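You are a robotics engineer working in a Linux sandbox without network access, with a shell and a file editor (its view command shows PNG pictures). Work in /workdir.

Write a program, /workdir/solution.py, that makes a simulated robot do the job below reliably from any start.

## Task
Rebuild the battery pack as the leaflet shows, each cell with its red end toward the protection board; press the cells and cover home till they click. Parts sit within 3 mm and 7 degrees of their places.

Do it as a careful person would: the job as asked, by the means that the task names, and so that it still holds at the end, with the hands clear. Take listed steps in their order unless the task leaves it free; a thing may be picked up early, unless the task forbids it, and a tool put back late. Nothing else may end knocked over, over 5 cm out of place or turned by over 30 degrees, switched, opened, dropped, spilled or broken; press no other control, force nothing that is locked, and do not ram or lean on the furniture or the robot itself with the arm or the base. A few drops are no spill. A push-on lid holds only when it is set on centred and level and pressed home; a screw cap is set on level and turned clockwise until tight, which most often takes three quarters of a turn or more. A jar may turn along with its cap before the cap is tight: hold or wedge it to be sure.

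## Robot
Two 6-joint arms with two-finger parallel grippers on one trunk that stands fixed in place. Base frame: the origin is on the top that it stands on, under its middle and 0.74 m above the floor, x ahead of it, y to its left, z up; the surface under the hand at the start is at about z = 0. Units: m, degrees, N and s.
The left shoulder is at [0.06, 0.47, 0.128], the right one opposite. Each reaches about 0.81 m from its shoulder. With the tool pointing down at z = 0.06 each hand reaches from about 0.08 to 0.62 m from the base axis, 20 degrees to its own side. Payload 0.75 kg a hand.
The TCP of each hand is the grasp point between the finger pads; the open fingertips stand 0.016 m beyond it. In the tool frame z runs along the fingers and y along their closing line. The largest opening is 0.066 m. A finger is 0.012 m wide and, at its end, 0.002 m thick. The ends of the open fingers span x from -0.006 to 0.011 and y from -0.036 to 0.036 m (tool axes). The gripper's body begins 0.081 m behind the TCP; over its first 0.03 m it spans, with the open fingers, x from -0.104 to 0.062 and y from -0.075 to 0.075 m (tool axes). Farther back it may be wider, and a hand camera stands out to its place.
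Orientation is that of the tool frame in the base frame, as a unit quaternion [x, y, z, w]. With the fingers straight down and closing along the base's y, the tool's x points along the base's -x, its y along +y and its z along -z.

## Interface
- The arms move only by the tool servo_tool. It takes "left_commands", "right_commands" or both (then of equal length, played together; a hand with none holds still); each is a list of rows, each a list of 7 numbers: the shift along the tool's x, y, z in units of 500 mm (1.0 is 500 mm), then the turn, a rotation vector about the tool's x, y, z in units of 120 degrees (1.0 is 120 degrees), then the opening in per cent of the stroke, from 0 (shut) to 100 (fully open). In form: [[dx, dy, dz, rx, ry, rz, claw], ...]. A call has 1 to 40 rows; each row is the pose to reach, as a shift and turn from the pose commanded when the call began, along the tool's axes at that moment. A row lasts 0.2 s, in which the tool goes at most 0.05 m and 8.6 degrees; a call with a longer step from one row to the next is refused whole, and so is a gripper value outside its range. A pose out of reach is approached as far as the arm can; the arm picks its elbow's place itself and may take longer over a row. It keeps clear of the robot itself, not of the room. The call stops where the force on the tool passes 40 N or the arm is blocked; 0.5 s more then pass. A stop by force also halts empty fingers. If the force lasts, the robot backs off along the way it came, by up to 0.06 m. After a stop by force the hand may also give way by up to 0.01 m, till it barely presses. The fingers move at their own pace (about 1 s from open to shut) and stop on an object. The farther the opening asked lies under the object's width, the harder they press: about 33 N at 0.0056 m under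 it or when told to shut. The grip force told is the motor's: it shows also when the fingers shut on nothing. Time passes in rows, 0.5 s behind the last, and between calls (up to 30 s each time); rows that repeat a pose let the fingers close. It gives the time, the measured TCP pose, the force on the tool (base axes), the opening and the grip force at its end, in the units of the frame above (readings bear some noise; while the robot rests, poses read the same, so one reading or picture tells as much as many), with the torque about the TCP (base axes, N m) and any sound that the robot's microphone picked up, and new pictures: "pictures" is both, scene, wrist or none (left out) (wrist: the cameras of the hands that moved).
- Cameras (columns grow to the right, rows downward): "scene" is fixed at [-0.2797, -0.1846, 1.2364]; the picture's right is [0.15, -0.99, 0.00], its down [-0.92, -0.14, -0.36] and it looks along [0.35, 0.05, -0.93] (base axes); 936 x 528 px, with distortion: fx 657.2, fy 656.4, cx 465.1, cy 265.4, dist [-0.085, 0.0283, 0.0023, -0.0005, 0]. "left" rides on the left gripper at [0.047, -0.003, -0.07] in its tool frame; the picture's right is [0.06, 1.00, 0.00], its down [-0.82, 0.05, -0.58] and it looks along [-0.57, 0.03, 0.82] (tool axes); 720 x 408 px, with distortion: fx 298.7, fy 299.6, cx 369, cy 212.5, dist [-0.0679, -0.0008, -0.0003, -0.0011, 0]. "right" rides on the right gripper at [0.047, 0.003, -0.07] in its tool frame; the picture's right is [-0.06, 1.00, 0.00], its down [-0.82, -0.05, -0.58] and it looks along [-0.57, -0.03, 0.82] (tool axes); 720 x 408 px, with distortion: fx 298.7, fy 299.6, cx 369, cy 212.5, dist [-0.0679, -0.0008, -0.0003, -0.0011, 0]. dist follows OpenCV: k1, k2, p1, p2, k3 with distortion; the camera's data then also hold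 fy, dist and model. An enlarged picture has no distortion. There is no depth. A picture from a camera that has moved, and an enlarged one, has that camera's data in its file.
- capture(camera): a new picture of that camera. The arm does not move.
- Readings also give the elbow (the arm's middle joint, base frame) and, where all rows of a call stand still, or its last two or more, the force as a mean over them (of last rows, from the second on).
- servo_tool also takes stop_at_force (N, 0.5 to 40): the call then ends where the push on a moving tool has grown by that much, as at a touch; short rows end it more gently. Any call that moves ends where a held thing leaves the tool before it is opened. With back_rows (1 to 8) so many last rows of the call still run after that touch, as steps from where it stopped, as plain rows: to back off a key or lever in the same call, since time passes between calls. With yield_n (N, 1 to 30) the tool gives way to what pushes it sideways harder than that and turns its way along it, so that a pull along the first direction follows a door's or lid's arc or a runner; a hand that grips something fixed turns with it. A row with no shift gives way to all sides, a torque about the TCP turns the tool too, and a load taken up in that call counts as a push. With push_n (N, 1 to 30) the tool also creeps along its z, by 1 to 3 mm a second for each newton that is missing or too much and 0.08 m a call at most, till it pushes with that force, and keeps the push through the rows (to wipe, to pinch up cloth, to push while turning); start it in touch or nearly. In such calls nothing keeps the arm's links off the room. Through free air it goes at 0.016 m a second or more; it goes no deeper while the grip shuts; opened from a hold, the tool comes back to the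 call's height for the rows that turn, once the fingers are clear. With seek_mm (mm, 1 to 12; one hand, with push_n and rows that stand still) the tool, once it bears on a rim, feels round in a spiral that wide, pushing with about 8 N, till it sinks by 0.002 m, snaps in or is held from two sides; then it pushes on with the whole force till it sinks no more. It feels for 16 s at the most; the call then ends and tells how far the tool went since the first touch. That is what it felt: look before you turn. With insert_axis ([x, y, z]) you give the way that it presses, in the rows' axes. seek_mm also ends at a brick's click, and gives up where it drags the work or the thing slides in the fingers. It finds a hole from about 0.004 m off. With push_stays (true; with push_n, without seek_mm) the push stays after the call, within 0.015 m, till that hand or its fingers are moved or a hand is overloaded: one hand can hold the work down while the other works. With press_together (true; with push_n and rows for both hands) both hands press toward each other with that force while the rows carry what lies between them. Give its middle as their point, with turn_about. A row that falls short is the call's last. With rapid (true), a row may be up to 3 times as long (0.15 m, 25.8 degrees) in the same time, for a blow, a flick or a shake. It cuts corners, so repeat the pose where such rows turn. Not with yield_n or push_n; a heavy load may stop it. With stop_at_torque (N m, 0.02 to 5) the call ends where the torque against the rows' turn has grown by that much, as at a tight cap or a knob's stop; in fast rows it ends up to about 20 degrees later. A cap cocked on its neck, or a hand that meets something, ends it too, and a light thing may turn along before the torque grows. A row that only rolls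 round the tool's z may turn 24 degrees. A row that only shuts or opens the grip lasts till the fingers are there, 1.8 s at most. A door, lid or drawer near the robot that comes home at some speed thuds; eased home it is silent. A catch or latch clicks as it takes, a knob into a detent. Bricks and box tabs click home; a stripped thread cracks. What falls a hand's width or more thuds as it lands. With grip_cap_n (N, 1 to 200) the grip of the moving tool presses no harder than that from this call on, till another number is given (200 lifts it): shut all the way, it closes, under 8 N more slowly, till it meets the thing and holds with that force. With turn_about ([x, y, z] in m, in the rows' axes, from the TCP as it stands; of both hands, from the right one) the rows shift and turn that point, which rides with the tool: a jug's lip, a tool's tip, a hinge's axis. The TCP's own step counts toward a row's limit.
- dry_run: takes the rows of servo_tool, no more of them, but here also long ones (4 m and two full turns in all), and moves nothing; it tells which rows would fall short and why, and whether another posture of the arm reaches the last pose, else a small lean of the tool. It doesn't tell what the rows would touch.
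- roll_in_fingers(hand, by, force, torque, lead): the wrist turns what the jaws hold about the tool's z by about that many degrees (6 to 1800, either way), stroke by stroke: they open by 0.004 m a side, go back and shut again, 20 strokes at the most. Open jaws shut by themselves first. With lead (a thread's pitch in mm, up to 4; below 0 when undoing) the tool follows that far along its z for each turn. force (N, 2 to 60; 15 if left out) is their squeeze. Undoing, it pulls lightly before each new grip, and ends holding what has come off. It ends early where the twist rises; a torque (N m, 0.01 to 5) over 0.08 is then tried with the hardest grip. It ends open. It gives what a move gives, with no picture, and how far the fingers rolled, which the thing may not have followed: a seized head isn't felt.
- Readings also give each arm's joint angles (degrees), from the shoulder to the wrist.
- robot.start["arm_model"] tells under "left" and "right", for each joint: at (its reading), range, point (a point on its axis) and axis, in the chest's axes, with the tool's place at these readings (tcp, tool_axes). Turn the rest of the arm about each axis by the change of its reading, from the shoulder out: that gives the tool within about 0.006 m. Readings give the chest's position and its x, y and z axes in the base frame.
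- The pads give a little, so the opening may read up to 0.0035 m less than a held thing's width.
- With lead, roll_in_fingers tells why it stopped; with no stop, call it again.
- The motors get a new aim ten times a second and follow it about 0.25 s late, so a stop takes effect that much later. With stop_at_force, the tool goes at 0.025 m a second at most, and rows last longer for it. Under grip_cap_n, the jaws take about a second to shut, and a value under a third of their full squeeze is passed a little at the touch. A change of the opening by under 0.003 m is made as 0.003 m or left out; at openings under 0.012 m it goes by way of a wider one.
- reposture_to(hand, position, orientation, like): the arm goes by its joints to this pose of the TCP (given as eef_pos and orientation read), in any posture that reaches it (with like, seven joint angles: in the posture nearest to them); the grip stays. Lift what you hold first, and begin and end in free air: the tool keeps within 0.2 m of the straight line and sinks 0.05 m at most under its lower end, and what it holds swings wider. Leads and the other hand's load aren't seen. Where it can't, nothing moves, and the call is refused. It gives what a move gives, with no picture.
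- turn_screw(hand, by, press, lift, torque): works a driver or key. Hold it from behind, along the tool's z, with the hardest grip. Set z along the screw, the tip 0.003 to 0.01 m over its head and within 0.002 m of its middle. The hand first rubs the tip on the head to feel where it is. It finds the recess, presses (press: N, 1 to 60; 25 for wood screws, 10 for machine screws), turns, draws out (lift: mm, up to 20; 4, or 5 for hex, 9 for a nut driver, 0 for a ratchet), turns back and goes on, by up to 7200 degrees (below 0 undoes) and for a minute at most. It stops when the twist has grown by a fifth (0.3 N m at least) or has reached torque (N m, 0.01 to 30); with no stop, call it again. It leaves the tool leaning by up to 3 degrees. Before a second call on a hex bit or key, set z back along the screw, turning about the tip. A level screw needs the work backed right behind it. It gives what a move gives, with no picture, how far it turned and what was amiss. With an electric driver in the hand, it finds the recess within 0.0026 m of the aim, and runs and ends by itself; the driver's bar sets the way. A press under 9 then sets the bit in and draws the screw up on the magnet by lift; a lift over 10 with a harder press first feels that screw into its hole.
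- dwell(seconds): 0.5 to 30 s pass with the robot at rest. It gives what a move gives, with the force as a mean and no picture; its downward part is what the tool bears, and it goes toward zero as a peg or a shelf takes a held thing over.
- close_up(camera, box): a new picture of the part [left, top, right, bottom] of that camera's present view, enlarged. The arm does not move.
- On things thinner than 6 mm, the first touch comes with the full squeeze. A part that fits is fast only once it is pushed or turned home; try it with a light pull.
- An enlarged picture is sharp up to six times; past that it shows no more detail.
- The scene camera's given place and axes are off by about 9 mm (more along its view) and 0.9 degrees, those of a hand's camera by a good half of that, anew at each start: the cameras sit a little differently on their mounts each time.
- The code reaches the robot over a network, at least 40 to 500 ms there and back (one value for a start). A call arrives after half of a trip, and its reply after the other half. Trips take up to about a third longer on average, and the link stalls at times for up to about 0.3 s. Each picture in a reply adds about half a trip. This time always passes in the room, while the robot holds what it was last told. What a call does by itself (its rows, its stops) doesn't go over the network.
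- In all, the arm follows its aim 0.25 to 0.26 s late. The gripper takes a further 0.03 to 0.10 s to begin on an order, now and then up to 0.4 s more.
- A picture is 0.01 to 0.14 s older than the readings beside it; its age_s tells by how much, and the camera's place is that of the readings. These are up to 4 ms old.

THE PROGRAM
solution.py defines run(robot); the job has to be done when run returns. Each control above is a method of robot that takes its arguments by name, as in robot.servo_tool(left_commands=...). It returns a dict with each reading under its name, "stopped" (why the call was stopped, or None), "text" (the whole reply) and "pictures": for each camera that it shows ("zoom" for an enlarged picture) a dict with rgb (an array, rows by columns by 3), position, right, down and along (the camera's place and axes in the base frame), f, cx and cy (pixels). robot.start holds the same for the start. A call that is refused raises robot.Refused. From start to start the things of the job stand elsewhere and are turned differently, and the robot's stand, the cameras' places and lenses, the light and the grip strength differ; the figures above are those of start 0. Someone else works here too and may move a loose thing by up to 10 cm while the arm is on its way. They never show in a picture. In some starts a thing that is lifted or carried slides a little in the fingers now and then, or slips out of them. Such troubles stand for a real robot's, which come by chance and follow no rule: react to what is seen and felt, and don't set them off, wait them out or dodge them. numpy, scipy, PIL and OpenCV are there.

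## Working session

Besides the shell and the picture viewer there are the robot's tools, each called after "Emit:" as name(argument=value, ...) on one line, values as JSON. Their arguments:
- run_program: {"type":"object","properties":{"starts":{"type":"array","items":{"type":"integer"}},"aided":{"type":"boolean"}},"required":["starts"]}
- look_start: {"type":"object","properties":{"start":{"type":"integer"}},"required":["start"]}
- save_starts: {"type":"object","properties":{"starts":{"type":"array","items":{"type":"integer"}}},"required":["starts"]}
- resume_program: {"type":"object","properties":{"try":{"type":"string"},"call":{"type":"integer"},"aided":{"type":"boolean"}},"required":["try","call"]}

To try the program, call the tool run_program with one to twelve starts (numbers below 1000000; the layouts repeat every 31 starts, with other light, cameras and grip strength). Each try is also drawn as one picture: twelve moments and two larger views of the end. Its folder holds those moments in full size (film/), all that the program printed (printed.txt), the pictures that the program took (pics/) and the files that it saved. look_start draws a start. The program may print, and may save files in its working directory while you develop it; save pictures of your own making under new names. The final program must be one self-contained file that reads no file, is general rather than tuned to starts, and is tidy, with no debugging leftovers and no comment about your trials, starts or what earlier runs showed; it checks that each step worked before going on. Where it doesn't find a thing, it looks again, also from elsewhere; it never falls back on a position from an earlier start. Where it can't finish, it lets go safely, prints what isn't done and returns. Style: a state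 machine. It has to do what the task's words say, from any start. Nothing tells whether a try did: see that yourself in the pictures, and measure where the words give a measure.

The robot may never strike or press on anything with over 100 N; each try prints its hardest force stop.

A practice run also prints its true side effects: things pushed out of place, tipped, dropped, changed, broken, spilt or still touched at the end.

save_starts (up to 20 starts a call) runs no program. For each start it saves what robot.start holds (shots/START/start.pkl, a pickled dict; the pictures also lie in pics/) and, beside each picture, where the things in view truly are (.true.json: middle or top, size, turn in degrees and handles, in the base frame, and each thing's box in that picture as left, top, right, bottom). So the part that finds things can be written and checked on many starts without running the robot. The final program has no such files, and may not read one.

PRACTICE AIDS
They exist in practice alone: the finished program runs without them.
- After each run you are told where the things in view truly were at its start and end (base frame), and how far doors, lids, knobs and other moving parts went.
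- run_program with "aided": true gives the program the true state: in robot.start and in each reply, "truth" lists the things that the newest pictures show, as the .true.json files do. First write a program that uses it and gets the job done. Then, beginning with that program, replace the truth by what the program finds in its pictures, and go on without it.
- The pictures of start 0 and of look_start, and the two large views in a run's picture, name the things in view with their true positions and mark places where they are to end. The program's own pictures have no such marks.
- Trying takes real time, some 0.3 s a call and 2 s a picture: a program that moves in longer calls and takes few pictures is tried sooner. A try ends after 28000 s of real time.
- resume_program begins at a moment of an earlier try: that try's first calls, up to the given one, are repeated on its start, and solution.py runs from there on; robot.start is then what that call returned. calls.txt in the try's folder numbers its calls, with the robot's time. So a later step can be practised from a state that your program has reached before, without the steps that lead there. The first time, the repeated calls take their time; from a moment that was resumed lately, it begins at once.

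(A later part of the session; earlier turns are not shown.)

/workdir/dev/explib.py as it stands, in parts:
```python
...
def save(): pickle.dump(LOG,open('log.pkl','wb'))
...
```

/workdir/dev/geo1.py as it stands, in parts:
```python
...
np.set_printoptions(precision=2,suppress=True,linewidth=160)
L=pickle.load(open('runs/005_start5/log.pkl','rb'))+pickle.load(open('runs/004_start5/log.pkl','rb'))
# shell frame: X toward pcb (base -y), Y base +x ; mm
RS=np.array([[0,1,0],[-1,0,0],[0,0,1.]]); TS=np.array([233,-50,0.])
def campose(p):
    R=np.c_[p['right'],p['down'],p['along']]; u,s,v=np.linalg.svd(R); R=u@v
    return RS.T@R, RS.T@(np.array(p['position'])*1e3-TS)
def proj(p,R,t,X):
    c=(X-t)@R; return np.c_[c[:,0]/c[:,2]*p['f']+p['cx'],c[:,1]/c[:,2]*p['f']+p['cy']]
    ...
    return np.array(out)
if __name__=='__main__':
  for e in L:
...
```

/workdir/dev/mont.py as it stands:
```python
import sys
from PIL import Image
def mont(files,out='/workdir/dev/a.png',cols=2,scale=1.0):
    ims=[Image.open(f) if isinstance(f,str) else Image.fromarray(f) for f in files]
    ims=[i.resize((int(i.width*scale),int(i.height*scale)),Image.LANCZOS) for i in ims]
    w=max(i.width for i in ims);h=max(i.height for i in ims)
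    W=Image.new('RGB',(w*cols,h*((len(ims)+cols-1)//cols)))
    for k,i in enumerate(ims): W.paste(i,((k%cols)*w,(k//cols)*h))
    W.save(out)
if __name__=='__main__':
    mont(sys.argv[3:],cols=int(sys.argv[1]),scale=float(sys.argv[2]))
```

```bash
cd /workdir; mkdir -p src; cat > src/10_geom.py <<'E'
# ---------------------------------------------------------------- poses (millimetres, 4 x 4)

EX, EY, EZ = np.eye(3)


def unit(v):
    return np.asarray(v, float) / (np.linalg.norm(v) + 1e-12)


def rot(vector):
    """Rotation matrix of a rotation vector in radians."""
    return cv2.Rodrigues(np.asarray(vector, float).reshape(3, 1))[0]


def turn(axis, degrees):
    return rot(unit(axis) * np.radians(degrees))


def rotvec(matrix):
    return Rotation.from_matrix(matrix).as_rotvec()


def pose(place=(0, 0, 0), axes=None):
    T = np.eye(4)
    T[:3, 3] = place
    if axes is not None:
        T[:3, :3] = axes
    return T


def inv(T):
    return pose(-T[:3, :3].T @ T[:3, 3], T[:3, :3].T)


def move(T, points):
    return np.asarray(points, float) @ T[:3, :3].T + T[:3, 3]


def step(six):
    """Pose of a shift (mm) and a rotation vector (radians)."""
    return pose(six[:3], rot(six[3:]))


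def unstep(T):
    return np.r_[T[:3, 3], rotvec(T[:3, :3])]


def gap(A, B):
    """Distance in mm and angle in degrees between two poses."""
    d = unstep(inv(A) @ B)
    return np.linalg.norm(d[:3]), np.degrees(np.linalg.norm(d[3:]))


def blend(A, B, share):
    axes = A[:3, :3] @ rot(share * rotvec(A[:3, :3].T @ B[:3, :3]))
    return pose(A[:3, 3] + share * (B[:3, 3] - A[:3, 3]), axes)


def raised(T, height):
    return pose((0, 0, height)) @ T


def heading(direction):
    return np.degrees(np.arctan2(direction[1], direction[0]))


def squared(matrix):
    u, _, v = np.linalg.svd(matrix)
    return u @ v


class Solid:
    """A convex body between two rings of corners. 'tint' names the colour measure that is higher inside its outline."""

    def __init__(self, low, high, tint=None, only_top=False):
        self.low, self.high = np.array(low, float), np.array(high, float)
        self.tint, self.only_top = tint, only_top
        self.corners = np.vstack([self.low, self.high])
        self.middle = self.corners.mean(0)
        self.reach = np.linalg.norm(self.corners - self.middle, axis=1).max()
        along = np.roll(self.low, -1, 0) - self.low
        cap = np.cross(along[0], along[1])
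        normals = np.vstack([np.cross(along, self.high - self.low), cap, cap])
        normals /= np.linalg.norm(normals, axis=1, keepdims=True)
        anchors = np.vstack([self.low, self.low[0], self.high[0]])
        normals *= np.sign(((anchors - self.middle) * normals).sum(1))[:, None]
        self.normals, self.offsets = normals, (normals * anchors).sum(1)

    def at(self, T):
        return Solid(move(T, self.low), move(T, self.high), self.tint, self.only_top)

    def edges(self, eye):
        """Pairs of corner numbers that make the outline seen from a point."""
        n = len(self.low)
        front = self.normals @ eye > self.offsets
        i = np.arange(n)
        j = (i + 1) % n
        top = np.c_[i, j] + n
        if self.only_top:
            return top if front[-1] else top[:0]
        sides = front[:n]
        return np.vstack([np.c_[i, j][sides != front[-2]], top[sides != front[-1]],
                          np.c_[i, i + n][sides != np.roll(sides, 1)]])

    def hides(self, eye, points, margin=0.0):
        """Whether the lines of sight from the eye to the points pass through the body."""
        room = self.offsets + margin - self.normals @ eye
        rate = (points - eye) @ self.normals.T
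        rate[np.abs(rate) < 1e-9] = 1e-9
        cut = room / rate
        enter = np.where(rate < 0, cut, 0.0).max(1)
        leave = np.where(rate > 0, cut, 1.0).min(1)
        return (enter < leave) & (enter < 0.995)

    def depth(self, points):
        """How far outside (above zero) or inside (below zero) the points lie."""
        return (points @ self.normals.T - self.offsets).max(-1)


def block(x, y, z, tint=None, only_top=False, taper=(0, 0)):
    def ring(dx, dy, height):
        return [(x[0] + dx, y[0] + dy, height), (x[1] - dx, y[0] + dy, height),
                (x[1] - dx, y[1] - dy, height), (x[0] + dx, y[1] - dy, height)]
    return Solid(ring(0, 0, z[0]), ring(*taper, z[1]), tint, only_top)


def span(middle, size):
    return middle - size / 2, middle + size / 2


def rod(x, radius, tint=None, sides=36):
    """A cylinder along x."""
    a = np.linspace(0, 2 * np.pi, sides, endpoint=False)
    return Solid(*[np.c_[np.full(sides, end), radius * np.cos(a), radius * np.sin(a)] for end in x], tint)


def post(x, y, z, radius, tint=None, only_top=False, sides=20):
    """A cylinder along z."""
    a = np.linspace(0, 2 * np.pi, sides, endpoint=False)
    return Solid(*[np.c_[x + radius * np.cos(a), y + radius * np.sin(a), np.full(sides, end)] for end in z],
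                 tint, only_top)


E
cat > src/00_head.py <<'E'
import cv2
import numpy as np
from scipy import ndimage
from scipy.optimize import least_squares
from scipy.spatial.transform import Rotation

E
cat > dev/geo2.py <<'E'
exec(open('src/00_head.py').read()); exec(open('src/10_geom.py').read())
exec(open('dev/geo1.py').read().split("if __name__")[0].replace('def campose','def campose0').replace('def proj','def proj0'))
D={e['name']:e['pic'] for e in L}
# hand labelled, montage coordinates
obs={
'a0z':dict(c_pn=(186,79),c_nn=(539,57),c_np=(508,161),c_pp=(217,178),x2n=(280,112),x1n=(364,106),x0n=(448,102),x2p=(290,147),x1p=(366,143),x0p=(443,138),s_pn=(204,110),s_pp=(214,145),s_nn=(522,97),s_np=(511,134)),
'b0z':dict(c_pn=(177,56),s_pn=(227,198),s_pp=(243,332),x2n=(512,177),x2p=(511,323),peg_n=(339,173),peg_p=(351,348),pb_n=(341,174),pb_p=(352,343),sep2n=(410,180),sep2p=(415,335),w_pn=(253,119),w_pp=(279,396),k_pn_o=(204,158),k_pn_i=(213,240),clip2a=(470,262),post_pn=(269,136),post_pp=(296,383)),
'b1z':dict(x2n=(26,211),x2p=(54,351),x1n=(354,190),x1p=(363,333),x0n=(691,169),sep1n=(235,195),sep1p=(254,352),sep0n=(608,172),sep0p=(602,331),clip1a=(306,271),clip1b=(538,260),clip2b=(193,278),clip0a=(659,250)),
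'b2z':dict(c_nn=(532,35),s_nn=(494,195),s_np=(497,341),x0n=(193,211),x0p=(214,361),w_nn=(457,114),sep0n=(44,219),clip0a=(133,298),clip0b=(380,282),clip1b=(10,307),end_n=(441,190),end_p=(447,362),post_nn=(435,134)),
'b6z':dict(c_pp=(142,94),c_pn=(586,49),s_pp=(301,139),s_pn=(448,123),x2p=(330,367),x2n=(446,352),peg_p=(302,265),peg_n=(467,243),pb_p=(300,250),pb_n=(461,229),sep2p=(324,336),sep2n=(459,318),w_pp=(231,181),w_pn=(518,146),clip2a=(391,353),post_pn=(502,187)),
'a2zz':dict(c_pn=(135,207),s_pn=(176,315),x2n=(395,298),x1n=(659,283),peg_n=(258,298),pb_n=(262,296),sep2n=(309,307),sep1n=(595,290),w_pn=(193,258),k_pn_o=(157,285),k_pn_i=(166,345),clip2a=(358,365),clip2b=(540,351)),
'a3z':dict(c_pp=(293,32),c_pn=(462,18),s_pp=(350,49),s_pn=(406,44),x2p=(359,158),x2n=(405,156),x1p=(367,238),x1n=(403,237),x0p=(372,291),x0n=(403,291)),
'a5z':dict(s_pp=(338,40),s_pn=(415,35),x2p=(353,180),x2n=(411,178),x1p=(363,268),x1n=(406,268),peg_p=(338,109),peg_n=(421,107),sep2p=(346,150),sep2n=(413,146),w_pp=(304,67),w_pn=(452,61)),
'a6z':dict(x0n=(315,8),x0p=(401,6),x1n=(339,186),x1p=(398,183),x2n=(352,278),x2p=(396,275),sep0n=(318,79),sep0p=(405,74),clip1b=(364,111),clip0a=(357,36),sep1n=(343,232),sep1p=(398,229)),
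}
obs['a6z']['clip1b']=(364,111)
names=sorted({k for o in obs.values() for k in o})
def init(n):
    sx={'p':1,'n':-1}
    if n[:2]=='c_': return [136*sx[n[2]],42*sx[n[3]],11]
    if n[:2]=='s_': return [126*sx[n[2]],14*sx[n[3]],16]
    if n[:2]=='w_': return [121*sx[n[2]],29*sx[n[3]],18]
    if n[0]=='x': return [-68+68*int(n[1]),14*sx[n[2]],13]
    if n[:3]=='sep': return [-48+68*int(n[3]),14*sx[n[4]],30]
    if n[:4]=='clip': return [-83+68*int(n[4])+(22 if n[5]=='a' else -22),0,25]
    if n[:3]=='peg': return [102,16*sx[n[4]],22]
    if n[:2]=='pb': return [102,16*sx[n[3]],16]
    if n[:3]=='end': return [-117,14*sx[n[4]],30]
    if n[:4]=='post': return [117*sx[n[5]],25*sx[n[6]],22]
    if n[0]=='k': return [132,-22 if n[-1]=='o' else -6,15]
X0=np.array([init(n) for n in names],float); V=list(obs)
C0=[pose(*campose0(D[v])[::-1]) for v in V]
def res(x):
    X=x[:X0.size].reshape(-1,3); r=[]
    for i,v in enumerate(V):
        T=C0[i]@step(x[X0.size+6*i:][:6]*[1,1,1,.01,.01,.01])
        for k,uv in obs[v].items(): r+=list(proj0(D[v],T[:3,:3],T[:3,3],X[names.index(k)][None])[0]-uv)
    for i,n in enumerate(names):
        r+=list((X[i]-X0[i])*(10 if n[:2]=='c_' else 0.02))
    for k in 'x0 x1 x2'.split():
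        a,b=X[names.index(k+'n')],X[names.index(k+'p')]; r+=[5*(a[0]-b[0]),5*(a[1]+b[1]),5*(a[2]-b[2]),5*(a[2]-X[names.index('x1n')][2])]
    return np.array(r)
s=least_squares(res,np.r_[X0.ravel(),np.zeros(6*len(V))],loss='soft_l1')
X=s.x[:X0.size].reshape(-1,3)
for n,x in zip(names,X): print(n,x,sum(n in o for o in obs.values()))
print(np.abs(res(s.x)).max(),np.std(res(s.x)))
P={}
for i,v in enumerate(V):
    T=C0[i]@step(s.x[X0.size+6*i:][:6]*[1,1,1,.01,.01,.01]); P[v]=T
    print(v,T[:3,3]-C0[i][:3,3],np.degrees(rotvec(T[:3,:3]@C0[i][:3,:3].T)))
pickle.dump(P,open('dev/P0.pkl','wb'))
E
python3 dev/geo2.py
```

```text
c_nn [-136.01  -42.01   11.01] 2
c_np [-135.99   41.99   10.99] 1
c_pn [135.98 -41.99  11.  ] 5
c_pp [136.02  41.99  11.  ] 3
clip0a [-60.96  -0.5   23.89] 3
clip0b [-106.86   -1.34   24.78] 1
clip1a [ 7.8  -0.43 25.08] 1
clip1b [-37.68   0.08  24.08] 3
clip2a [79.05  0.51 23.36] 3
clip2b [31.68 -0.05 21.  ] 2
end_n [-117.8   -16.56   30.06] 1
end_p [-118.35   12.84   29.8 ] 1
k_pn_i [132.43  -6.03  14.44] 2
k_pn_o [131.82 -22.21  15.39] 2
pb_n [104.12 -17.73  15.05] 3
pb_p [104.01  17.3   16.41] 2
peg_n [103.92 -17.68  21.16] 4
peg_p [103.81  16.96  22.63] 3
post_nn [-117.53  -25.72   22.09] 1
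post_pn [116.43 -24.4   23.91] 2
post_pp [116.23  24.38  21.7 ] 1
s_nn [-128.4   -15.21   17.76] 2
s_np [-130.25   13.69   11.25] 2
s_pn [127.39 -14.36  17.79] 6
s_pp [127.42  13.45  18.24] 5
sep0n [-49.34 -15.21  27.48] 3
sep0p [-49.75  14.34  27.03] 2
sep1n [ 19.89 -15.28  25.21] 3
sep1p [20.28 15.34 23.97] 2
sep2n [ 90.09 -15.14  27.99] 4
sep2p [90.29 13.87 29.52] 3
w_nn [-121.74  -29.07   18.08] 1
w_pn [120.86 -28.8   15.84] 4
w_pp [120.88  28.18  18.11] 3
x0n [-70.76 -15.15  11.84] 5
x0p [-70.68  15.17  11.78] 4
x1n [ -1.67 -15.16  11.83] 6
x1p [-1.63 15.14 11.82] 5
x2n [ 68.64 -15.17  11.85] 8
x2p [68.64 15.22 12.02] 7
6.560449698948389 0.8800072394916224
a0z [-6.7  21.87 -7.75] [-6.37  1.85  0.93]
b0z [ -6.42  -7.62 -11.26] [ 2.04 -0.34 -0.15]
b1z [ -9.14  -9.94 -13.23] [ 2.61  0.03 -0.29]
b2z [ -7.91 -15.25 -15.02] [3.88 1.38 0.4 ]
b6z [ -9.71 -10.49  -5.16] [ 5.19 -2.78 -0.17]
a2zz [ -5.43  -8.25 -10.33] [ 1.97  0.62 -0.04]
a3z [-4.58 -2.61 -9.52] [1.37 0.47 0.61]
a5z [-5.31 -5.76 -8.4 ] [ 2.59 -0.12  0.67]
a6z [-8.55 -6.59 -7.88] [1.86 2.56 0.81]
```

```bash
cd /workdir; cat > src/20_vision.py <<'E'
# ---------------------------------------------------------------- fitting outlines of known shapes to pictures

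TINTS = {"red": (1, -1, 0), "green": (-0.5, 1, -0.5), "grey": (-1, 0, 1), "dark": None, "light": None}


class View:
    """An undistorted picture with its lens."""

    def __init__(self, picture):
        self.rgb = np.asarray(picture["rgb"], np.float32)
        self.f = float(picture["f"])
        self.centre = np.array([picture["cx"], picture["cy"]], float)
        self.size = np.array(self.rgb.shape[1::-1])
        axes = squared(np.c_[picture["right"], picture["down"], picture["along"]])
        self.told = pose(np.array(picture["position"]) * 1000, axes)
        self.smooth = cv2.GaussianBlur(self.rgb, (0, 0), 0.6)

    def pixels(self, points):
        return points[..., :2] / np.maximum(points[..., 2:], 1.0) * self.f + self.centre

    def rays(self, pixels):
        flat = (np.asarray(pixels, float) - self.centre) / self.f
        return np.concatenate([flat, np.ones_like(flat[..., :1])], -1)

    def holds(self, pixels, border=2):
        return ((pixels > border) & (pixels < self.size - 1 - border)).all(-1)

    def sample(self, pixels, image=None):
        grid = np.asarray(pixels, np.float32)
        return cv2.remap(self.smooth if image is None else image, grid[..., 0], grid[..., 1], cv2.INTER_LINEAR,
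                         borderMode=cv2.BORDER_REPLICATE)


def measure(rgb, tint):
    total = rgb.sum(-1)
    if tint in ("dark", "light"):
        return np.log(total + 40) * (0.2 if tint == "light" else -0.2)
    return rgb @ np.array(TINTS[tint], np.float32) / (total + 30)


def outline(view, solids, T, blockers=(), spacing=4.0):
    """Points on the visible outlines of solids at pose T in the camera's frame.

    Gives rows of: the solid's number, its two corner numbers, the share along that edge; then points and directions.
    Blockers are solids in the camera's frame that may stand in the way."""
    eye = inv(T)[:3, 3]
    tags, points, tangents = [], [], []
    for k, solid in enumerate(solids):
        pairs = solid.edges(eye) if solid.tint else []
        if not len(pairs):
            continue
        a, b = solid.corners[pairs[:, 0]], solid.corners[pairs[:, 1]]
        ends = move(T, a), move(T, b)
        length = np.linalg.norm(view.pixels(ends[0]) - view.pixels(ends[1]), axis=1)
        total = np.cumsum(np.minimum(length, 1200)) / spacing
        count = np.diff(np.r_[0, np.round(total)]).astype(int)
        edge = np.repeat(np.arange(len(pairs)), count)
        share = (np.arange(len(edge)) - np.repeat(np.cumsum(count) - count, count) + 0.5) / count[edge]
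        tags.append(np.c_[np.full(len(edge), k), pairs[edge], share])
        points.append(a[edge] + share[:, None] * (b - a)[edge])
        tangents.append(((b - a) / np.linalg.norm(b - a, axis=1, keepdims=True))[edge])
    if not tags:
        return np.zeros((0, 4)), np.zeros((0, 3)), np.zeros((0, 3))
    tags, points, tangents = np.vstack(tags), np.vstack(points), np.vstack(tangents)
    seen = move(T, points)
    keep = (seen[:, 2] > 20) & view.holds(view.pixels(seen), 4)
    tags, points, tangents, seen = tags[keep], points[keep], tangents[keep], seen[keep]
    keep = np.ones(len(points), bool)
    for k, solid in enumerate(solids):
        keep &= ~(solid.hides(eye, points, -0.05) & (tags[:, 0] != k))
    for solid in blockers:
        keep &= ~solid.hides(np.zeros(3), seen, 1.0)
    return tags[keep], points[keep], tangents[keep]


def match(view, solids, T, reach, blockers=(), spacing=4.0):
    """Looks across each outline point, up to 'reach' pixels, for the edge that belongs there."""
    tags, points, tangents = outline(view, solids, T, blockers, spacing)
    if not len(points):
        return tags, points, np.zeros((0, 2)), np.zeros((0, 2)), np.zeros(0)
    owner = tags[:, 0].astype(int)
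    here = view.pixels(move(T, points))
    along = view.pixels(move(T, points + 0.1 * tangents)) - here
    along /= np.linalg.norm(along, axis=1, keepdims=True) + 1e-12
    inward = along[:, ::-1] * (1, -1)
    middles = np.array([s.high.mean(0) if s.only_top else s.middle for s in solids])
    inward *= np.sign(((view.pixels(move(T, middles))[owner] - here) * inward).sum(1))[:, None]
    half = int(np.ceil(reach)) + 2
    across = np.arange(-half, half + 1)
    line = here[:, None] + across[None, :, None] * inward[:, None]
    colours = sum(view.sample(line + s * along[:, None]) for s in (-1.5, 0.0, 1.5)) / 3
    level = np.zeros(colours.shape[:2], np.float32)
    for tint in {solids[k].tint for k in set(owner)}:
        mine = np.array([s.tint == tint for s in solids])[owner]
        level[mine] = measure(colours[mine], tint)
    rise = (level[:, 2:] - level[:, :-2]) * view.holds(line[:, 1:-1], 1)
    inner = rise[:, 1:-1]
    peak = (inner >= rise[:, :-2]) & (inner >= rise[:, 2:])
    best = np.argmax(np.minimum(inner, 0.2) * peak * np.exp(-0.5 * (across[2:-2] / reach) ** 2), 1)
    rows = np.arange(len(best))
    low, top, high = (rise[rows, best + k] for k in range(3))
    shift = across[2:-2][best] + np.clip(0.5 * (low - high) / np.minimum(low - 2 * top + high, -1e-9), -0.5, 0.5)
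    strength = np.clip((top - 0.015) / 0.03, 0, 1) * peak[rows, best]
    return tags, points, inward, here + shift[:, None] * inward, strength


class Fit:
    """The pose of a shape in the camera's frame, the share of its outline that was found, and how firm the pose is."""

    def __init__(self, T, found, owner, firmness):
        self.T, self.found, self.owner, self.firmness = T, found, owner, firmness
        self.count = len(found)
        self.support = float(found.mean()) if self.count else 0.0

    def good(self, support, count=40):
        return self.support >= support and self.count >= count


def fit_outline(views, solids, T, doubt, reaches, blockers=(), pivot=(0, 0, 0), spacing=4.0):
    """Refines a shape's pose. 'doubt' bounds it (mm and degrees, in the shape's axes about the pivot);
    'reaches' are the search widths of the rounds, in mm at the pivot."""
    hinge = pose(pivot)
    start = T
    stiffness = np.diag(1 / (np.array(doubt, float) * ([1] * 3 + [np.pi / 180] * 3)) ** 2)
    firmness = np.zeros((6, 6))
    for reach in reaches:
        scale = 1 / max(np.linalg.norm(move(T, pivot)), 60)
        widths = [max(reach * view.f * scale, 2.0) for view in views]
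        pairs = [match(view, solids, T, width, blockers, spacing) for view, width in zip(views, widths)]
        for narrow in (1.0, 0.7, 0.5, 0.35, 0.35):
            firmness, pull = np.zeros((6, 6)), np.zeros(6)
            for view, width, (_, points, inward, target, strength) in zip(views, widths, pairs):
                seen = move(T, points)
                miss = ((target - view.pixels(seen)) * inward).sum(1)
                bound = max(width * narrow, 1.3)
                weight = strength * np.clip(1 - (miss / bound) ** 2, 0, 1) ** 2 / max(bound, 2.0) ** 2
                slope = np.c_[inward, -(inward * seen[:, :2]).sum(1) / seen[:, 2]] * (view.f / seen[:, 2:])
                slope = slope @ T[:3, :3]
                J = np.c_[slope, np.cross(points - pivot, slope)]
                firmness += J.T @ (J * weight[:, None])
                pull += J.T @ (weight * miss)
            drift = unstep(inv(start @ hinge) @ T @ hinge)
            T = T @ hinge @ step(np.linalg.solve(firmness + stiffness, pull - stiffness @ drift)) @ inv(hinge)
    found, owner = [], []
    for view in views:
        width = max(0.5 * view.f / max(np.linalg.norm(move(T, pivot)), 60), 1.2)
        tags, points, inward, target, strength = match(view, solids, T, 2 * width, blockers, spacing)
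        miss = ((target - view.pixels(move(T, points))) * inward).sum(1)
        found.append((np.abs(miss) < width) & (strength > 0.25))
        owner.append(tags[:, 0].astype(int))
    return Fit(T, np.concatenate(found), np.concatenate(owner), inv_step_frame(hinge, firmness))


def inv_step_frame(hinge, firmness):
    """Restates the firmness of a pose, given about a pivot, about the shape's own origin."""
    carry = np.eye(6)
    carry[:3, 3:] = np.cross(np.eye(3), hinge[:3, 3]).T
    return carry.T @ firmness @ carry


E
cat > dev/base.py <<'E'
import glob,pickle,sys,time,json,os
def load(upto='99'):
    src=''.join(open(f).read() for f in sorted(glob.glob('/workdir/src/*.py')) if os.path.basename(f)[:2]<=upto)
    g={}; exec(compile(src,'solution','exec'),g); return g
globals().update({k:v for k,v in load(os.environ.get('UPTO','99')).items() if k!='__builtins__'})
np.set_printoptions(precision=2,suppress=True,linewidth=170)
from PIL import Image
sys.path.insert(0,'/workdir/dev')
from mont import mont
def overlay(view,solids,T,blockers=(),up=1,img=None,reach=3):
    if img is None: img=cv2.resize(view.rgb.astype(np.uint8),None,fx=up,fy=up,interpolation=cv2.INTER_CUBIC)
    tags,points,inward,target,strength=match(view,solids,T,reach,blockers)
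    px=view.pixels(move(T,points)); miss=((target-px)*inward).sum(1)
    for p,m,s in zip(px,miss,strength):
        q=np.round((p+0.5)*up-0.5).astype(int)
        cv2.rectangle(img,tuple(map(int,q)),tuple(map(int,q+(up>1))),(0,255,0) if (abs(m)<1.2 and s>.25) else (255,0,255),-1)
    return img
E
cat > dev/geo3.py <<'E'
from base import *
L=pickle.load(open('runs/005_start5/log.pkl','rb'))+pickle.load(open('runs/004_start5/log.pkl','rb'))
D={e['name']:View(e['pic']) for e in L if 'dist' not in e['pic']}; E={e['name']:e for e in L}
P0=pickle.load(open('dev/P0.pkl','rb'))
par=dict(pw=42,pz=11,wx=121,wy=29,wz=17,kx0=121.5,kx1=132,ky=14,kw=16,kz=15,cx=-1.6,pitch=70,cy=15,cs=9,cz=12,sx=20,st=2.5,sy=15,sw=14,sz=28)
def shell(p):
    S=[block((-136,136),(-p['pw'],p['pw']),(5,p['pz']),'grey',True),block((-p['wx'],p['wx']),(-p['wy'],p['wy']),(11,p['wz']),'dark')]
    for a in (-1,1):
        for b in (-1,1): S.append(block(sorted((a*p['kx0'],a*p['kx1'])),span(b*p['ky'],p['kw']),(p['pz'],p['kz']),'red'))
    return S
def inner(p):
    S=[]
    for k in (-1,0,1):
        for b in (-1,1):
            S.append(block(span(p['cx']+k*p['pitch'],p['cs']),span(b*p['cy'],p['cs']),(p['cz']-.1,p['cz']),'red',True))
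            S.append(block(span(p['sx']+k*p['pitch'],p['st']),span(b*p['sy'],p['sw']),(p['cz'],p['sz']),'red'))
    return S
S2B=pose((233,-50,0),turn(EZ,-90))
def fingers(e):
    tool=pose(e['p']*1000,e['R']); C=inv(View(e['pic']).told)@tool; w=e['w']*500
    return [Solid([(-8,s*(w-2),18),(13,s*(w-2),18),(13,s*(w+6),18),(-8,s*(w+6),18)],[(-20,s*(w-2),-45),(25,s*(w-2),-45),(25,s*(w+40),-45),(-20,s*(w+40),-45)]).at(C) for s in (-1,1)]
poses={k:inv(v) for k,v in P0.items()}
for a,b in (('b0','b0z'),('b1','b1z'),('b2','b2z'),('b6','b6z'),('a2z','a2zz')): poses[a]=poses[b]
for k in 'b3 b4 b5 b7 b8 b9 b10'.split():
    C=inv(S2B)@D[k].told; C=pose(C[:3,3]+[-8,-9,-10],turn(EX,2.5)@C[:3,:3])
    best=None
    for dx in (-6,0,6):
        for dy in (-6,0,6):
            f=fit_outline([D[k]],shell(par),inv(C)@pose((dx,dy,0)),[20]*3+[5]*3,[6,4,2,1],fingers(E[k]),pivot=np.r_[C[:2,3],12],spacing=8)
            if best is None or f.support>best.support: best=f
    poses[k]=poses[k+'z']=best.T; print(k,best.support)
keys=list(par); groups=sorted({id(v):[k for k in poses if poses[k] is v] for v in poses.values()}.values())
GP=[poses[g[0]] for g in groups]
for it,reach in enumerate([6,4,3,2,2]):
    M=[]
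    for gi,g in enumerate(groups):
        for k in g:
            for fn in (shell,inner):
                m=match(D[k],fn(par),GP[gi],max(2,reach*D[k].f/500),fingers(E[k]),6); ok=m[4]>0.5
                M.append((gi,k,fn,[a[ok] for a in m]))
    def res(x):
        p=dict(zip(keys,x)); r=[]; C={fn:np.array([s.corners for s in fn(p)]) for fn in (shell,inner)}
        for gi,k,fn,(tags,_,inw,tg,st) in M:
            T=GP[gi]@step(x[len(keys)+6*gi:][:6]*[1,1,1,.01,.01,.01]); t=tags[:,:3].astype(int)
            a,b=C[fn][t[:,0],t[:,1]],C[fn][t[:,0],t[:,2]]
            r.append(((tg-D[k].pixels(move(T,a+(b-a)*tags[:,3:])))*inw).sum(1))
        r.append([(p['pz']-11)*100]); r.append((x[:len(keys)]-[par[k] for k in keys])*0.3)
        return np.concatenate(r)
    s=least_squares(res,np.r_[[par[k] for k in keys],np.zeros(6*len(groups))],loss='cauchy',f_scale=0.6,max_nfev=12)
    par=dict(zip(keys,s.x)); GP=[T@step(s.x[len(keys)+6*i:][:6]*[1,1,1,.01,.01,.01]) for i,T in enumerate(GP)]
    print(np.median(np.abs(res(s.x))),{k:round(float(v),2) for k,v in par.items()})
out={}
for g,T in zip(groups,GP):
    for k in g: out[k]=T
    C=inv(S2B)@D[g[0]].told; print(g,inv(T)[:3,3]-C[:3,3],np.degrees(rotvec(inv(T)[:3,:3]@C[:3,:3].T)))
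pickle.dump(out,open('dev/P1.pkl','wb'))
mont([overlay(D[k],inner(par),out[k],fingers(E[k]),img=overlay(D[k],shell(par),out[k],fingers(E[k]))) for k in ('b0z','b6z','a5z','b9z')])
E
time python3 dev/geo3.py
```

```text
b3 0.6779661016949152
b4 0.5621621621621622
b5 0.6457142857142857
b7 0.8289473684210527
b8 0.8589211618257261
b9 0.9732142857142857
b10 0.9630996309963099
0.6870826591405416 {'pw': 41.94, 'pz': 11.09, 'wx': 121.1, 'wy': 28.85, 'wz': 15.97, 'kx0': 121.25, 'kx1': 132.1, 'ky': 14.22, 'kw': 15.8, 'kz': 14.88, 'cx': -1.26, 'pitch': 69.9, 'cy': 15.15, 'cs': 9.66, 'cz': 12.74, 'sx': 20.49, 'st': 3.12, 'sy': 15.26, 'sw': 13.37, 'sz': 27.61}
0.6645255836687675 {'pw': 41.87, 'pz': 10.67, 'wx': 121.28, 'wy': 28.78, 'wz': 15.58, 'kx0': 120.58, 'kx1': 132.12, 'ky': 14.07, 'kw': 15.79, 'kz': 14.55, 'cx': -0.31, 'pitch': 69.41, 'cy': 15.07, 'cs': 9.58, 'cz': 13.08, 'sx': 21.34, 'st': 3.13, 'sy': 15.12, 'sw': 13.26, 'sz': 27.47}
0.44773303754895183 {'pw': 41.84, 'pz': 10.32, 'wx': 121.27, 'wy': 28.74, 'wz': 15.31, 'kx0': 120.6, 'kx1': 132.13, 'ky': 14.04, 'kw': 15.8, 'kz': 14.2, 'cx': -0.01, 'pitch': 69.23, 'cy': 15.03, 'cs': 9.54, 'cz': 12.97, 'sx': 21.57, 'st': 3.12, 'sy': 15.1, 'sw': 13.2, 'sz': 27.33}
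0.5352279041332324 {'pw': 41.88, 'pz': 9.61, 'wx': 121.22, 'wy': 28.73, 'wz': 14.74, 'kx0': 121.36, 'kx1': 132.1, 'ky': 14.02, 'kw': 15.86, 'kz': 13.59, 'cx': 0.03, 'pitch': 69.12, 'cy': 15.01, 'cs': 9.52, 'cz': 12.65, 'sx': 21.62, 'st': 3.13, 'sy': 15.07, 'sw': 13.21, 'sz': 26.87}
0.22864522554610336 {'pw': 41.9, 'pz': 9.46, 'wx': 121.2, 'wy': 28.73, 'wz': 14.66, 'kx0': 120.79, 'kx1': 132.06, 'ky': 14.01, 'kw': 15.86, 'kz': 13.56, 'cx': 0.04, 'pitch': 69.1, 'cy': 15.0, 'cs': 9.51, 'cz': 12.59, 'sx': 21.61, 'st': 3.13, 'sy': 15.07, 'sw': 13.19, 'sz': 26.79}
['a0z'] [ -6.68  -5.85 -12.08] [1.08 1.53 0.3 ]
['a2zz', 'a2z'] [ -4.13  -7.44 -12.66] [ 1.84  0.97 -0.21]
['a3z'] [ -2.67  -3.03 -12.39] [1.4  1.35 0.55]
['a5z'] [ -2.96  -2.95 -11.84] [1.2  1.12 0.53]
['a6z'] [-7.9  -6.15 -9.79] [1.8  1.78 0.55]
['b0z', 'b0'] [ -3.1   -7.25 -12.93] [ 1.99  0.97 -0.14]
['b10', 'b10z'] [ -7.05  -5.94 -10.21] [2.33 1.35 0.12]
['b1z', 'b1'] [ -4.52  -8.05 -13.29] [ 1.89  1.15 -0.33]
['b2z', 'b2'] [ -6.3   -8.99 -13.59] [ 1.52  1.41 -0.62]
['b3', 'b3z'] [ -5.75  -8.26 -12.83] [1.14 1.75 0.94]
['b4', 'b4z'] [ -5.3   -8.19 -11.92] [1.16 1.8  1.07]
['b5', 'b5z'] [ -4.6   -7.59 -11.29] [1.1  1.78 1.08]
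['b6z', 'b6'] [ -2.37  -3.57 -11.51] [2.32 0.6  0.07]
['b7', 'b7z'] [ -3.1   -4.53 -12.61] [2.12 1.   0.01]
['b8', 'b8z'] [ -3.95  -5.41 -13.18] [ 1.87  1.18 -0.15]
['b9', 'b9z'] [ -5.32  -6.04 -10.85] [1.86 1.86 0.02]
real	0m27.690s
user	0m34.881s
sys	0m0.890s
```

View /workdir/dev/a.png

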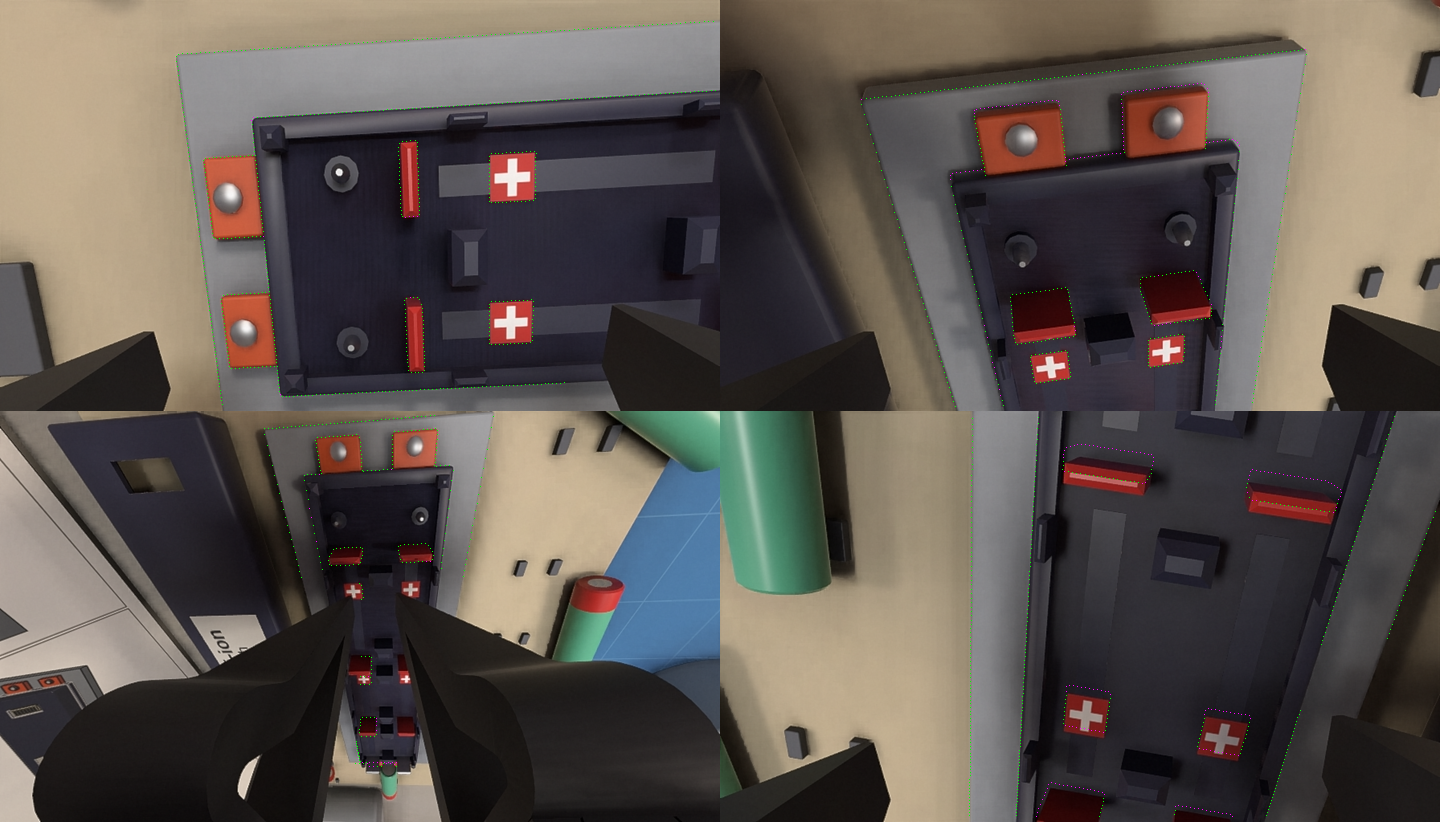

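```bash
cd /workdir; cat > dev/ba.py <<'E'
from base import *
S2B=pose((233,-50,0),turn(EZ,-90))
def fingers(e):
    tool=pose(e['p']*1000,e['R']); C=inv(View(e['pic']).told)@tool; w=e['w']*500
    return [Solid([(-8,s*(w-2),18),(13,s*(w-2),18),(13,s*(w+6),18),(-8,s*(w+6),18)],[(-20,s*(w-2),-45),(25,s*(w-2),-45),(25,s*(w+40),-45),(-20,s*(w+40),-45)]).at(C) for s in (-1,1)]
def bundle(fns,par,groups,GP,D,E,reaches,fixed=(),sp=6):
    keys=[k for k in par if k not in fixed]
    for it,reach in enumerate(reaches):
        M=[]
        for gi,g in enumerate(groups):
            for k in g:
                for fn in fns:
                    m=match(D[k],fn(par),GP[gi],max(2,reach*D[k].f/500),fingers(E[k]),sp); ok=m[4]>0.5
                    M.append((gi,k,fn,[a[ok] for a in m]))
        def res(x):
            p={**par,**dict(zip(keys,x))}; r=[]; C={fn:[s.corners for s in fn(p)] for fn in fns}
            for fn in fns:
                n=max(len(c) for c in C[fn]); C[fn]=np.array([np.pad(c,((0,n-len(c)),(0,0))) for c in C[fn]])
            for gi,k,fn,(tags,_,inw,tg,st) in M:
                T=GP[gi]@step(x[len(keys)+6*gi:][:6]*[1,1,1,.01,.01,.01]); t=tags[:,:3].astype(int)
                a,b=C[fn][t[:,0],t[:,1]],C[fn][t[:,0],t[:,2]]
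                r.append(((tg-D[k].pixels(move(T,a+(b-a)*tags[:,3:])))*inw).sum(1))
            r.append((x[:len(keys)]-[par[k] for k in keys])*0.3); r.append(x[len(keys):]*0.05)
            return np.concatenate(r)
        s=least_squares(res,np.r_[[par[k] for k in keys],np.zeros(6*len(groups))],loss='soft_l1' if it<2 else 'cauchy',f_scale=0.6,max_nfev=12)
        par={**par,**dict(zip(keys,s.x))}; GP=[T@step(s.x[len(keys)+6*i:][:6]*[1,1,1,.01,.01,.01]) for i,T in enumerate(GP)]
    print(np.median(np.abs(res(s.x))),{k:round(float(v),2) for k,v in par.items()})
    return par,GP
E
cat > dev/geo4.py <<'E'
from ba import *
L=pickle.load(open('runs/005_start5/log.pkl','rb'))+pickle.load(open('runs/004_start5/log.pkl','rb'))
D={e['name']:View(e['pic']) for e in L if 'dist' not in e['pic']}; E={e['name']:e for e in L}
P=pickle.load(open('dev/P1.pkl','rb'))
par={'pw': 41.9, 'pz': 11, 'wx': 121.1, 'wy': 28.8, 'wz': 16.2, 'kx0': 121, 'kx1': 132.06, 'ky': 14.01, 'kw': 15.86, 'kz': 15.1, 'cx': 0.04, 'pitch': 69.1, 'cy': 15.0, 'cs': 9.51, 'cz': 14.1, 'sx': 21.61, 'st': 3.1, 'sy': 15.07, 'sw': 13.19, 'sz': 28.3,'sz2':30,'tp':1,'px':136}
def shell(p):
    S=[block((-p['px'],p['px']),(-p['pw'],p['pw']),(5,p['pz']),'grey',True),block((-p['wx'],p['wx']),(-p['wy'],p['wy']),(11,p['wz']),'dark')]
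    for a in (-1,1):
        for b in (-1,1): S.append(block(sorted((a*p['kx0'],a*p['kx1'])),span(b*p['ky'],p['kw']),(p['pz'],p['kz']),'red'))
    return S
def inner(p):
    S=[]
    for k in (-1,0,1):
        for b in (-1,1):
            S.append(block(span(p['cx']+k*p['pitch'],p['cs']),span(b*p['cy'],p['cs']),(p['cz']-.1,p['cz']),'red',True))
            S.append(block(span(p['sx']+k*p['pitch'],p['st']),span(b*p['sy'],p['sw']),(p['cz'],p['sz']),'red'))
            S.append(block(span(p['sx']+k*p['pitch'],p['st']),span(b*p['sy'],p['sw']),(p['sz'],p['sz2']),'red',taper=(p['tp'],p['tp'])))
    return S
groups=[['a0z'],['a2z','a2zz'],['a3z'],['a5z'],['a6z']]+[[f'b{i}',f'b{i}z'] for i in range(11)]
GP=[]
for g in groups:
    T=P[g[0]]@pose((0,0,-1.5)); c=inv(T)[:3,3]
    T=fit_outline([D[k] for k in g],inner(par),T,[5]*3+[.3]*3,[4,2,1],fingers(E[g[0]]),pivot=np.r_[c[:2],12]).T; GP.append(T)
par,GP=bundle((shell,inner),par,groups,GP,D,E,[4,3,2,2],fixed=('pz','px'),sp=8)
P={k:T for g,T in zip(groups,GP) for k in g}; pickle.dump(P,open('dev/P2.pkl','wb'))
src=open('dev/geo2.py').read(); exec(src[src.index('obs={'):src.index('names=')])
def tri(o):
    A=np.zeros((3,3));b=np.zeros(3)
    for k,uv in o.items():
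        C=inv(P[k]); d=unit(C[:3,:3]@D[k].rays(uv)); M=(np.eye(3)-np.outer(d,d))*D[k].f**2; A+=M;b+=M@C[:3,3]
    return np.linalg.solve(A,b)
for n in sorted({k for o in obs.values() for k in o}):
    o={v:obs[v][n] for v in obs if n in obs[v]}
    if len(o)>1 and n[0] not in 'cxw' or n[:4]=='clip' and len(o)>1: print(n,tri(o),end='; ')
# orthographic sheets
def ortho(k,z,x,y,s=8):
    X,Y=np.meshgrid(np.arange(x[0],x[1],1/s),np.arange(y[1],y[0],-1/s))
    im=D[k].sample(D[k].pixels(move(P[k],np.dstack([X,Y,X*0+z]))),D[k].rgb); im=(255*(im/255)**0.6).astype(np.uint8)
    for gx in range(-140,141,10):
        if x[0]<=gx<x[1]: im[::6,int((gx-x[0])*s)]=(255,255,0); cv2.putText(im,str(gx),(int((gx-x[0])*s),12),0,.4,(255,255,0))
    for gy in range(-40,41,10):
        if y[0]<gy<=y[1]: im[int((y[1]-gy)*s),::6]=(255,255,0)
    return im
def side(k,yy,x,z,s=8):
    X,Z=np.meshgrid(np.arange(x[0],x[1],1/s),np.arange(z[1],z[0],-1/s))
    im=D[k].sample(D[k].pixels(move(P[k],np.dstack([X,X*0+yy,Z]))),D[k].rgb); return (255*(im/255)**0.6).astype(np.uint8)
mont([ortho('b0z',22,(20,130),(-35,30)),ortho('b2z',22,(-130,-20),(-35,30))])
E
time python3 dev/geo4.py
```

```text
0.2176292135719462 {'pw': 41.81, 'pz': 11.0, 'wx': 121.22, 'wy': 28.71, 'wz': 16.0, 'kx0': 120.78, 'kx1': 132.23, 'ky': 14.09, 'kw': 15.84, 'kz': 14.53, 'cx': 0.02, 'pitch': 69.14, 'cy': 15.01, 'cs': 9.52, 'cz': 13.8, 'sx': 21.6, 'st': 3.4, 'sy': 15.12, 'sw': 13.44, 'sz': 27.21, 'sz2': 28.79, 'tp': 0.75, 'px': 136.0}
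clip0a [-59.03  -0.04  25.36]; clip1b [-35.62   0.33  25.45]; clip2a [79.46  0.66 24.12]; clip2b [33.05 -0.02 23.42]; k_pn_i [132.38  -5.83  14.12]; k_pn_o [131.86 -21.91  14.78]; pb_n [104.21 -17.42  15.41]; pb_p [104.22  17.61  15.43]; peg_n [104.14 -17.31  21.1 ]; peg_p [104.22  17.49  21.23]; post_pn [116.69 -23.91  22.94]; s_nn [-127.96  -14.02   14.64]; s_np [-128.02   14.41   15.17]; s_pn [127.62 -14.23  16.39]; s_pp [128.02  13.42  17.51]; sep0n [-47.33 -14.81  28.95]; sep0p [-47.82  14.75  27.97]; sep1n [ 21.49 -14.91  27.27]; sep1p [22.33 15.5  24.45]; sep2n [ 90.44 -14.68  28.14]; sep2p [90.65 14.67 28.17]; 
real	0m26.150s
user	0m32.067s
sys	0m0.661s
```

View /workdir/dev/a.png

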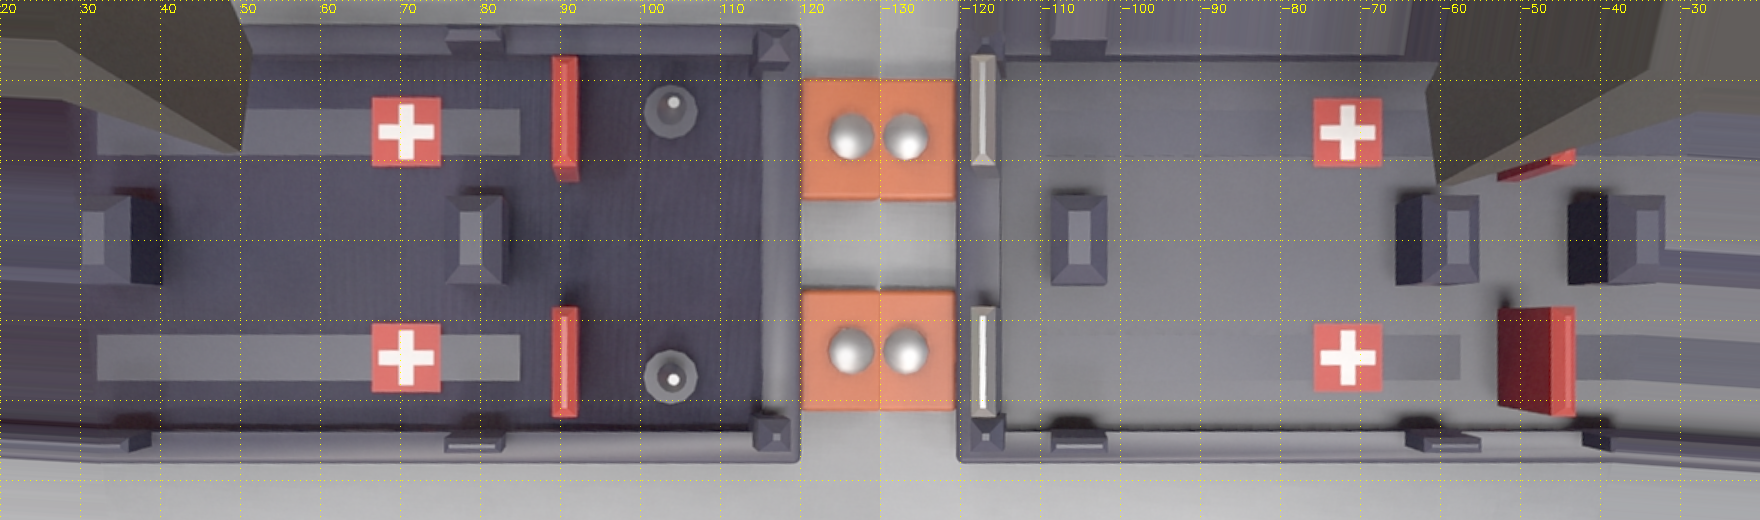

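```bash
cd /workdir; cat > dev/geo5.py <<'E'
from ba import *
L=pickle.load(open('runs/005_start5/log.pkl','rb'))+pickle.load(open('runs/004_start5/log.pkl','rb'))
D={e['name']:View(e['pic']) for e in L if 'dist' not in e['pic']}; E={e['name']:e for e in L}
P=pickle.load(open('dev/P2.pkl','rb'))
def guess(k):
    C=inv(S2B)@D[k].told; return inv(pose(C[:3,3]+[-5,-7,-11],rot(np.radians([1.8,1.3,0]))@C[:3,:3]))
def search(ks,S,T,r=8,st=4,doubt=[20]*3+[4]*3):
    best=None
    for dx in np.arange(-r,r+1,st):
        for dy in np.arange(-r,r+1,st):
            f=fit_outline([D[k] for k in ks],S,T@pose((dx,dy,0)),doubt,[3,2,1],fingers(E[ks[0]]),spacing=6)
            if best is None or f.support>best.support: best=f
    print(ks,round(best.support,2),unstep(inv(T)@best.T)*[1,1,1,57,57,57]); return best.T
ims=[]
# pcb: x along the long side
par=dict(l=22,w=9,t=1.6,cl=12,cw=4.5,cz=18,cz2=20,tp=1.2,hx=17.5,hr=2.3,c0=0,c1=0)
def pcb(p): return [block((-p['l'],p['l']),(-p['w'],p['w']),(0,p['t']),'green'),block(span(p['c0'],2*p['cl']),span(p['c1'],2*p['cw']),(p['t'],p['cz']),None),block(span(p['c0'],2*p['cl']),span(p['c1'],2*p['cw']),(p['cz'],p['cz2']),None,taper=(p['tp'],p['tp']))]
def pcb2(p): return [block(span(p['c0'],2*p['cl']),span(p['c1'],2*p['cw']),(p['t'],p['cz']),'red'),block(span(p['c0'],2*p['cl']),span(p['c1'],2*p['cw']),(p['cz'],p['cz2']),'red',taper=(p['tp'],p['tp']))]+[post(s*p['hx'],0,(p['t']-.1,p['t']),p['hr'],'red',True) for s in (-1,1)]
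groups=[[f'b{i}z'] for i in range(13,17)]
GP=[search(g,pcb(par),guess(g[0])@inv(S2B)@pose((235,-303,0),turn(EZ,46))) for g in groups]
par,GP=bundle((pcb,pcb2),par,groups,GP,D,E,[6,4,3,2],fixed=('l',),sp=3)
ims+=[overlay(D[g[0]],pcb2(par),T,img=overlay(D[g[0]],pcb(par),T))[100:400,200:560] for g,T in zip(groups,GP)]
# cell
par=dict(r=9,l=32.5,c=20.5,r2=9.1)
def cell(p): return [rod((-p['l'],p['c']),p['r'],'green'),rod((p['c'],p['l']),p['r2'],'red')]
G=[('b9z',(151,0,15),90),('a6z',(151,0,15),90),('b2',(233,130,15),90),('b1',(151,0,15),90),('b7',(151,0,15),90),('b8',(233,130,15),90),('b2',(151,100,15),-90),('b3',(233,130,15),90)]
GP=[search([k],cell(par),P[k]@inv(S2B)@pose(c,turn(EZ,a)),0,doubt=[5,5,5,.01,2,2]) for k,c,a in G]
par,GP=bundle((cell,),par,[[g[0]] for g in G],[P[k]@inv(S2B)@pose(c,turn(EZ,a)) for k,c,a in G],D,E,[6,4,3,2],fixed=('l',),sp=3)
# cover
par=dict(l=121,w=29,h=18,lx0=-70,lx1=35,lw=20,hx0=98,hx1=110,hw=13)
def cover(p): return [block((-p['l'],p['l']),(-p['w'],p['w']),(0,p['h']),'dark'),block((p['lx0'],p['lx1']),(-p['lw'],p['lw']),(p['h'],p['h']+.1),'light',True)]
for k in ('a5z','a6z','a2z','b0','b1','a3z'):
    T=P[k]@inv(S2B)@pose((321,-70,5),turn(EZ,-90))
    T2=search([k],cover(par)[:1],T,0,doubt=[5,5,5,1,1,1])
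def ortho(k,T,z,x,y,s=5):
    X,Y=np.meshgrid(np.arange(x[0],x[1],1/s),np.arange(y[1],y[0],-1/s))
    im=D[k].sample(D[k].pixels(move(T,np.dstack([X,Y,X*0+z]))),D[k].rgb); im=(255*(im/255)**0.6).astype(np.uint8)
    for gx in range(-140,141,10):
        if x[0]<=gx<x[1]: im[::6,int((gx-x[0])*s)]=(255,255,0); cv2.putText(im,str(gx),(int((gx-x[0])*s),12),0,.4,(255,255,0))
    for gy in range(-40,41,10):
        if y[0]<gy<=y[1]: im[int((y[1]-gy)*s),::6]=(255,255,0)
    return im
mont(ims,cols=4); a=np.array(Image.open('dev/a.png'))
b=ortho('a2z',P['a2z']@inv(S2B)@pose((321,-70,5),turn(EZ,-90)),18,(-144,144),(-35,35))
c=ortho('b11',guess('b11')@inv(S2B)@pose((321,-70,5),turn(EZ,-90)),18,(-144,144),(-35,35))
Image.fromarray(np.vstack([a,b,c])).save('dev/a.png')
E
time python3 dev/geo5.py
```

```text
['b13z'] 1.0 [ 4.38  4.99 -4.21  1.07  0.19 -0.21]
['b14z'] 1.0 [ 3.01  6.86 -6.01  0.45 -1.   -0.65]
['b15z'] 1.0 [-1.31  9.81 -5.97 -2.73  0.8  -0.25]
['b16z'] 1.0 [ 4.79 13.82 -4.26 -0.35 -2.22 -0.62]
0.11586616236092247 {'l': 22.0, 'w': 8.98, 't': 0.71, 'cl': 10.99, 'cw': 4.84, 'cz': 21.46, 'cz2': 20.54, 'tp': 3.9, 'hx': 17.55, 'hr': 2.36, 'c0': 0.07, 'c1': 0.01}
['b9z'] 0.95 [ 0.35 -0.16 -2.94 -0.   -0.4  -0.15]
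['a6z'] 0.99 [ 0.36  1.15 -4.55 -0.   -0.01 -0.07]
['b2'] 0.63 [-1.24  0.27 -1.04 -0.    0.02 -0.13]
['b1'] 0.85 [ 0.72 -0.87 -0.32  0.   -0.03  0.04]
['b7'] 0.0 [0. 0. 0. 0. 0. 0.]
['b8'] 0.76 [-1.41 -0.25 -2.88  0.    0.31  0.29]
['b2'] 0.94 [-0.61  0.81 -0.34  0.   -0.03 -0.08]
['b3'] 0.67 [-1.43  1.27 -2.32  0.    0.05 -0.07]
0.07949786765432329 {'r': 9.0, 'l': 32.5, 'c': 21.5, 'r2': 9.05}
['a5z'] 0.49 [-0.82 -1.05 -0.73 -0.03  0.12  0.12]
['a6z'] 0.67 [-1.63  0.87 -3.16  0.03  0.25  0.03]
['a2z'] 0.54 [-1.75 -0.13 -0.91 -0.02  0.07 -0.01]
['b0'] 0.57 [-1.24 -0.14 -0.65 -0.03  0.08 -0.02]
['b1'] 0.43 [ 0.   -0.36 -0.17  0.   -0.    0.  ]
['a3z'] 0.67 [-0.55  0.54 -1.56 -0.1   0.35 -0.31]
real	0m5.601s
user	0m7.424s
sys	0m0.733s
```

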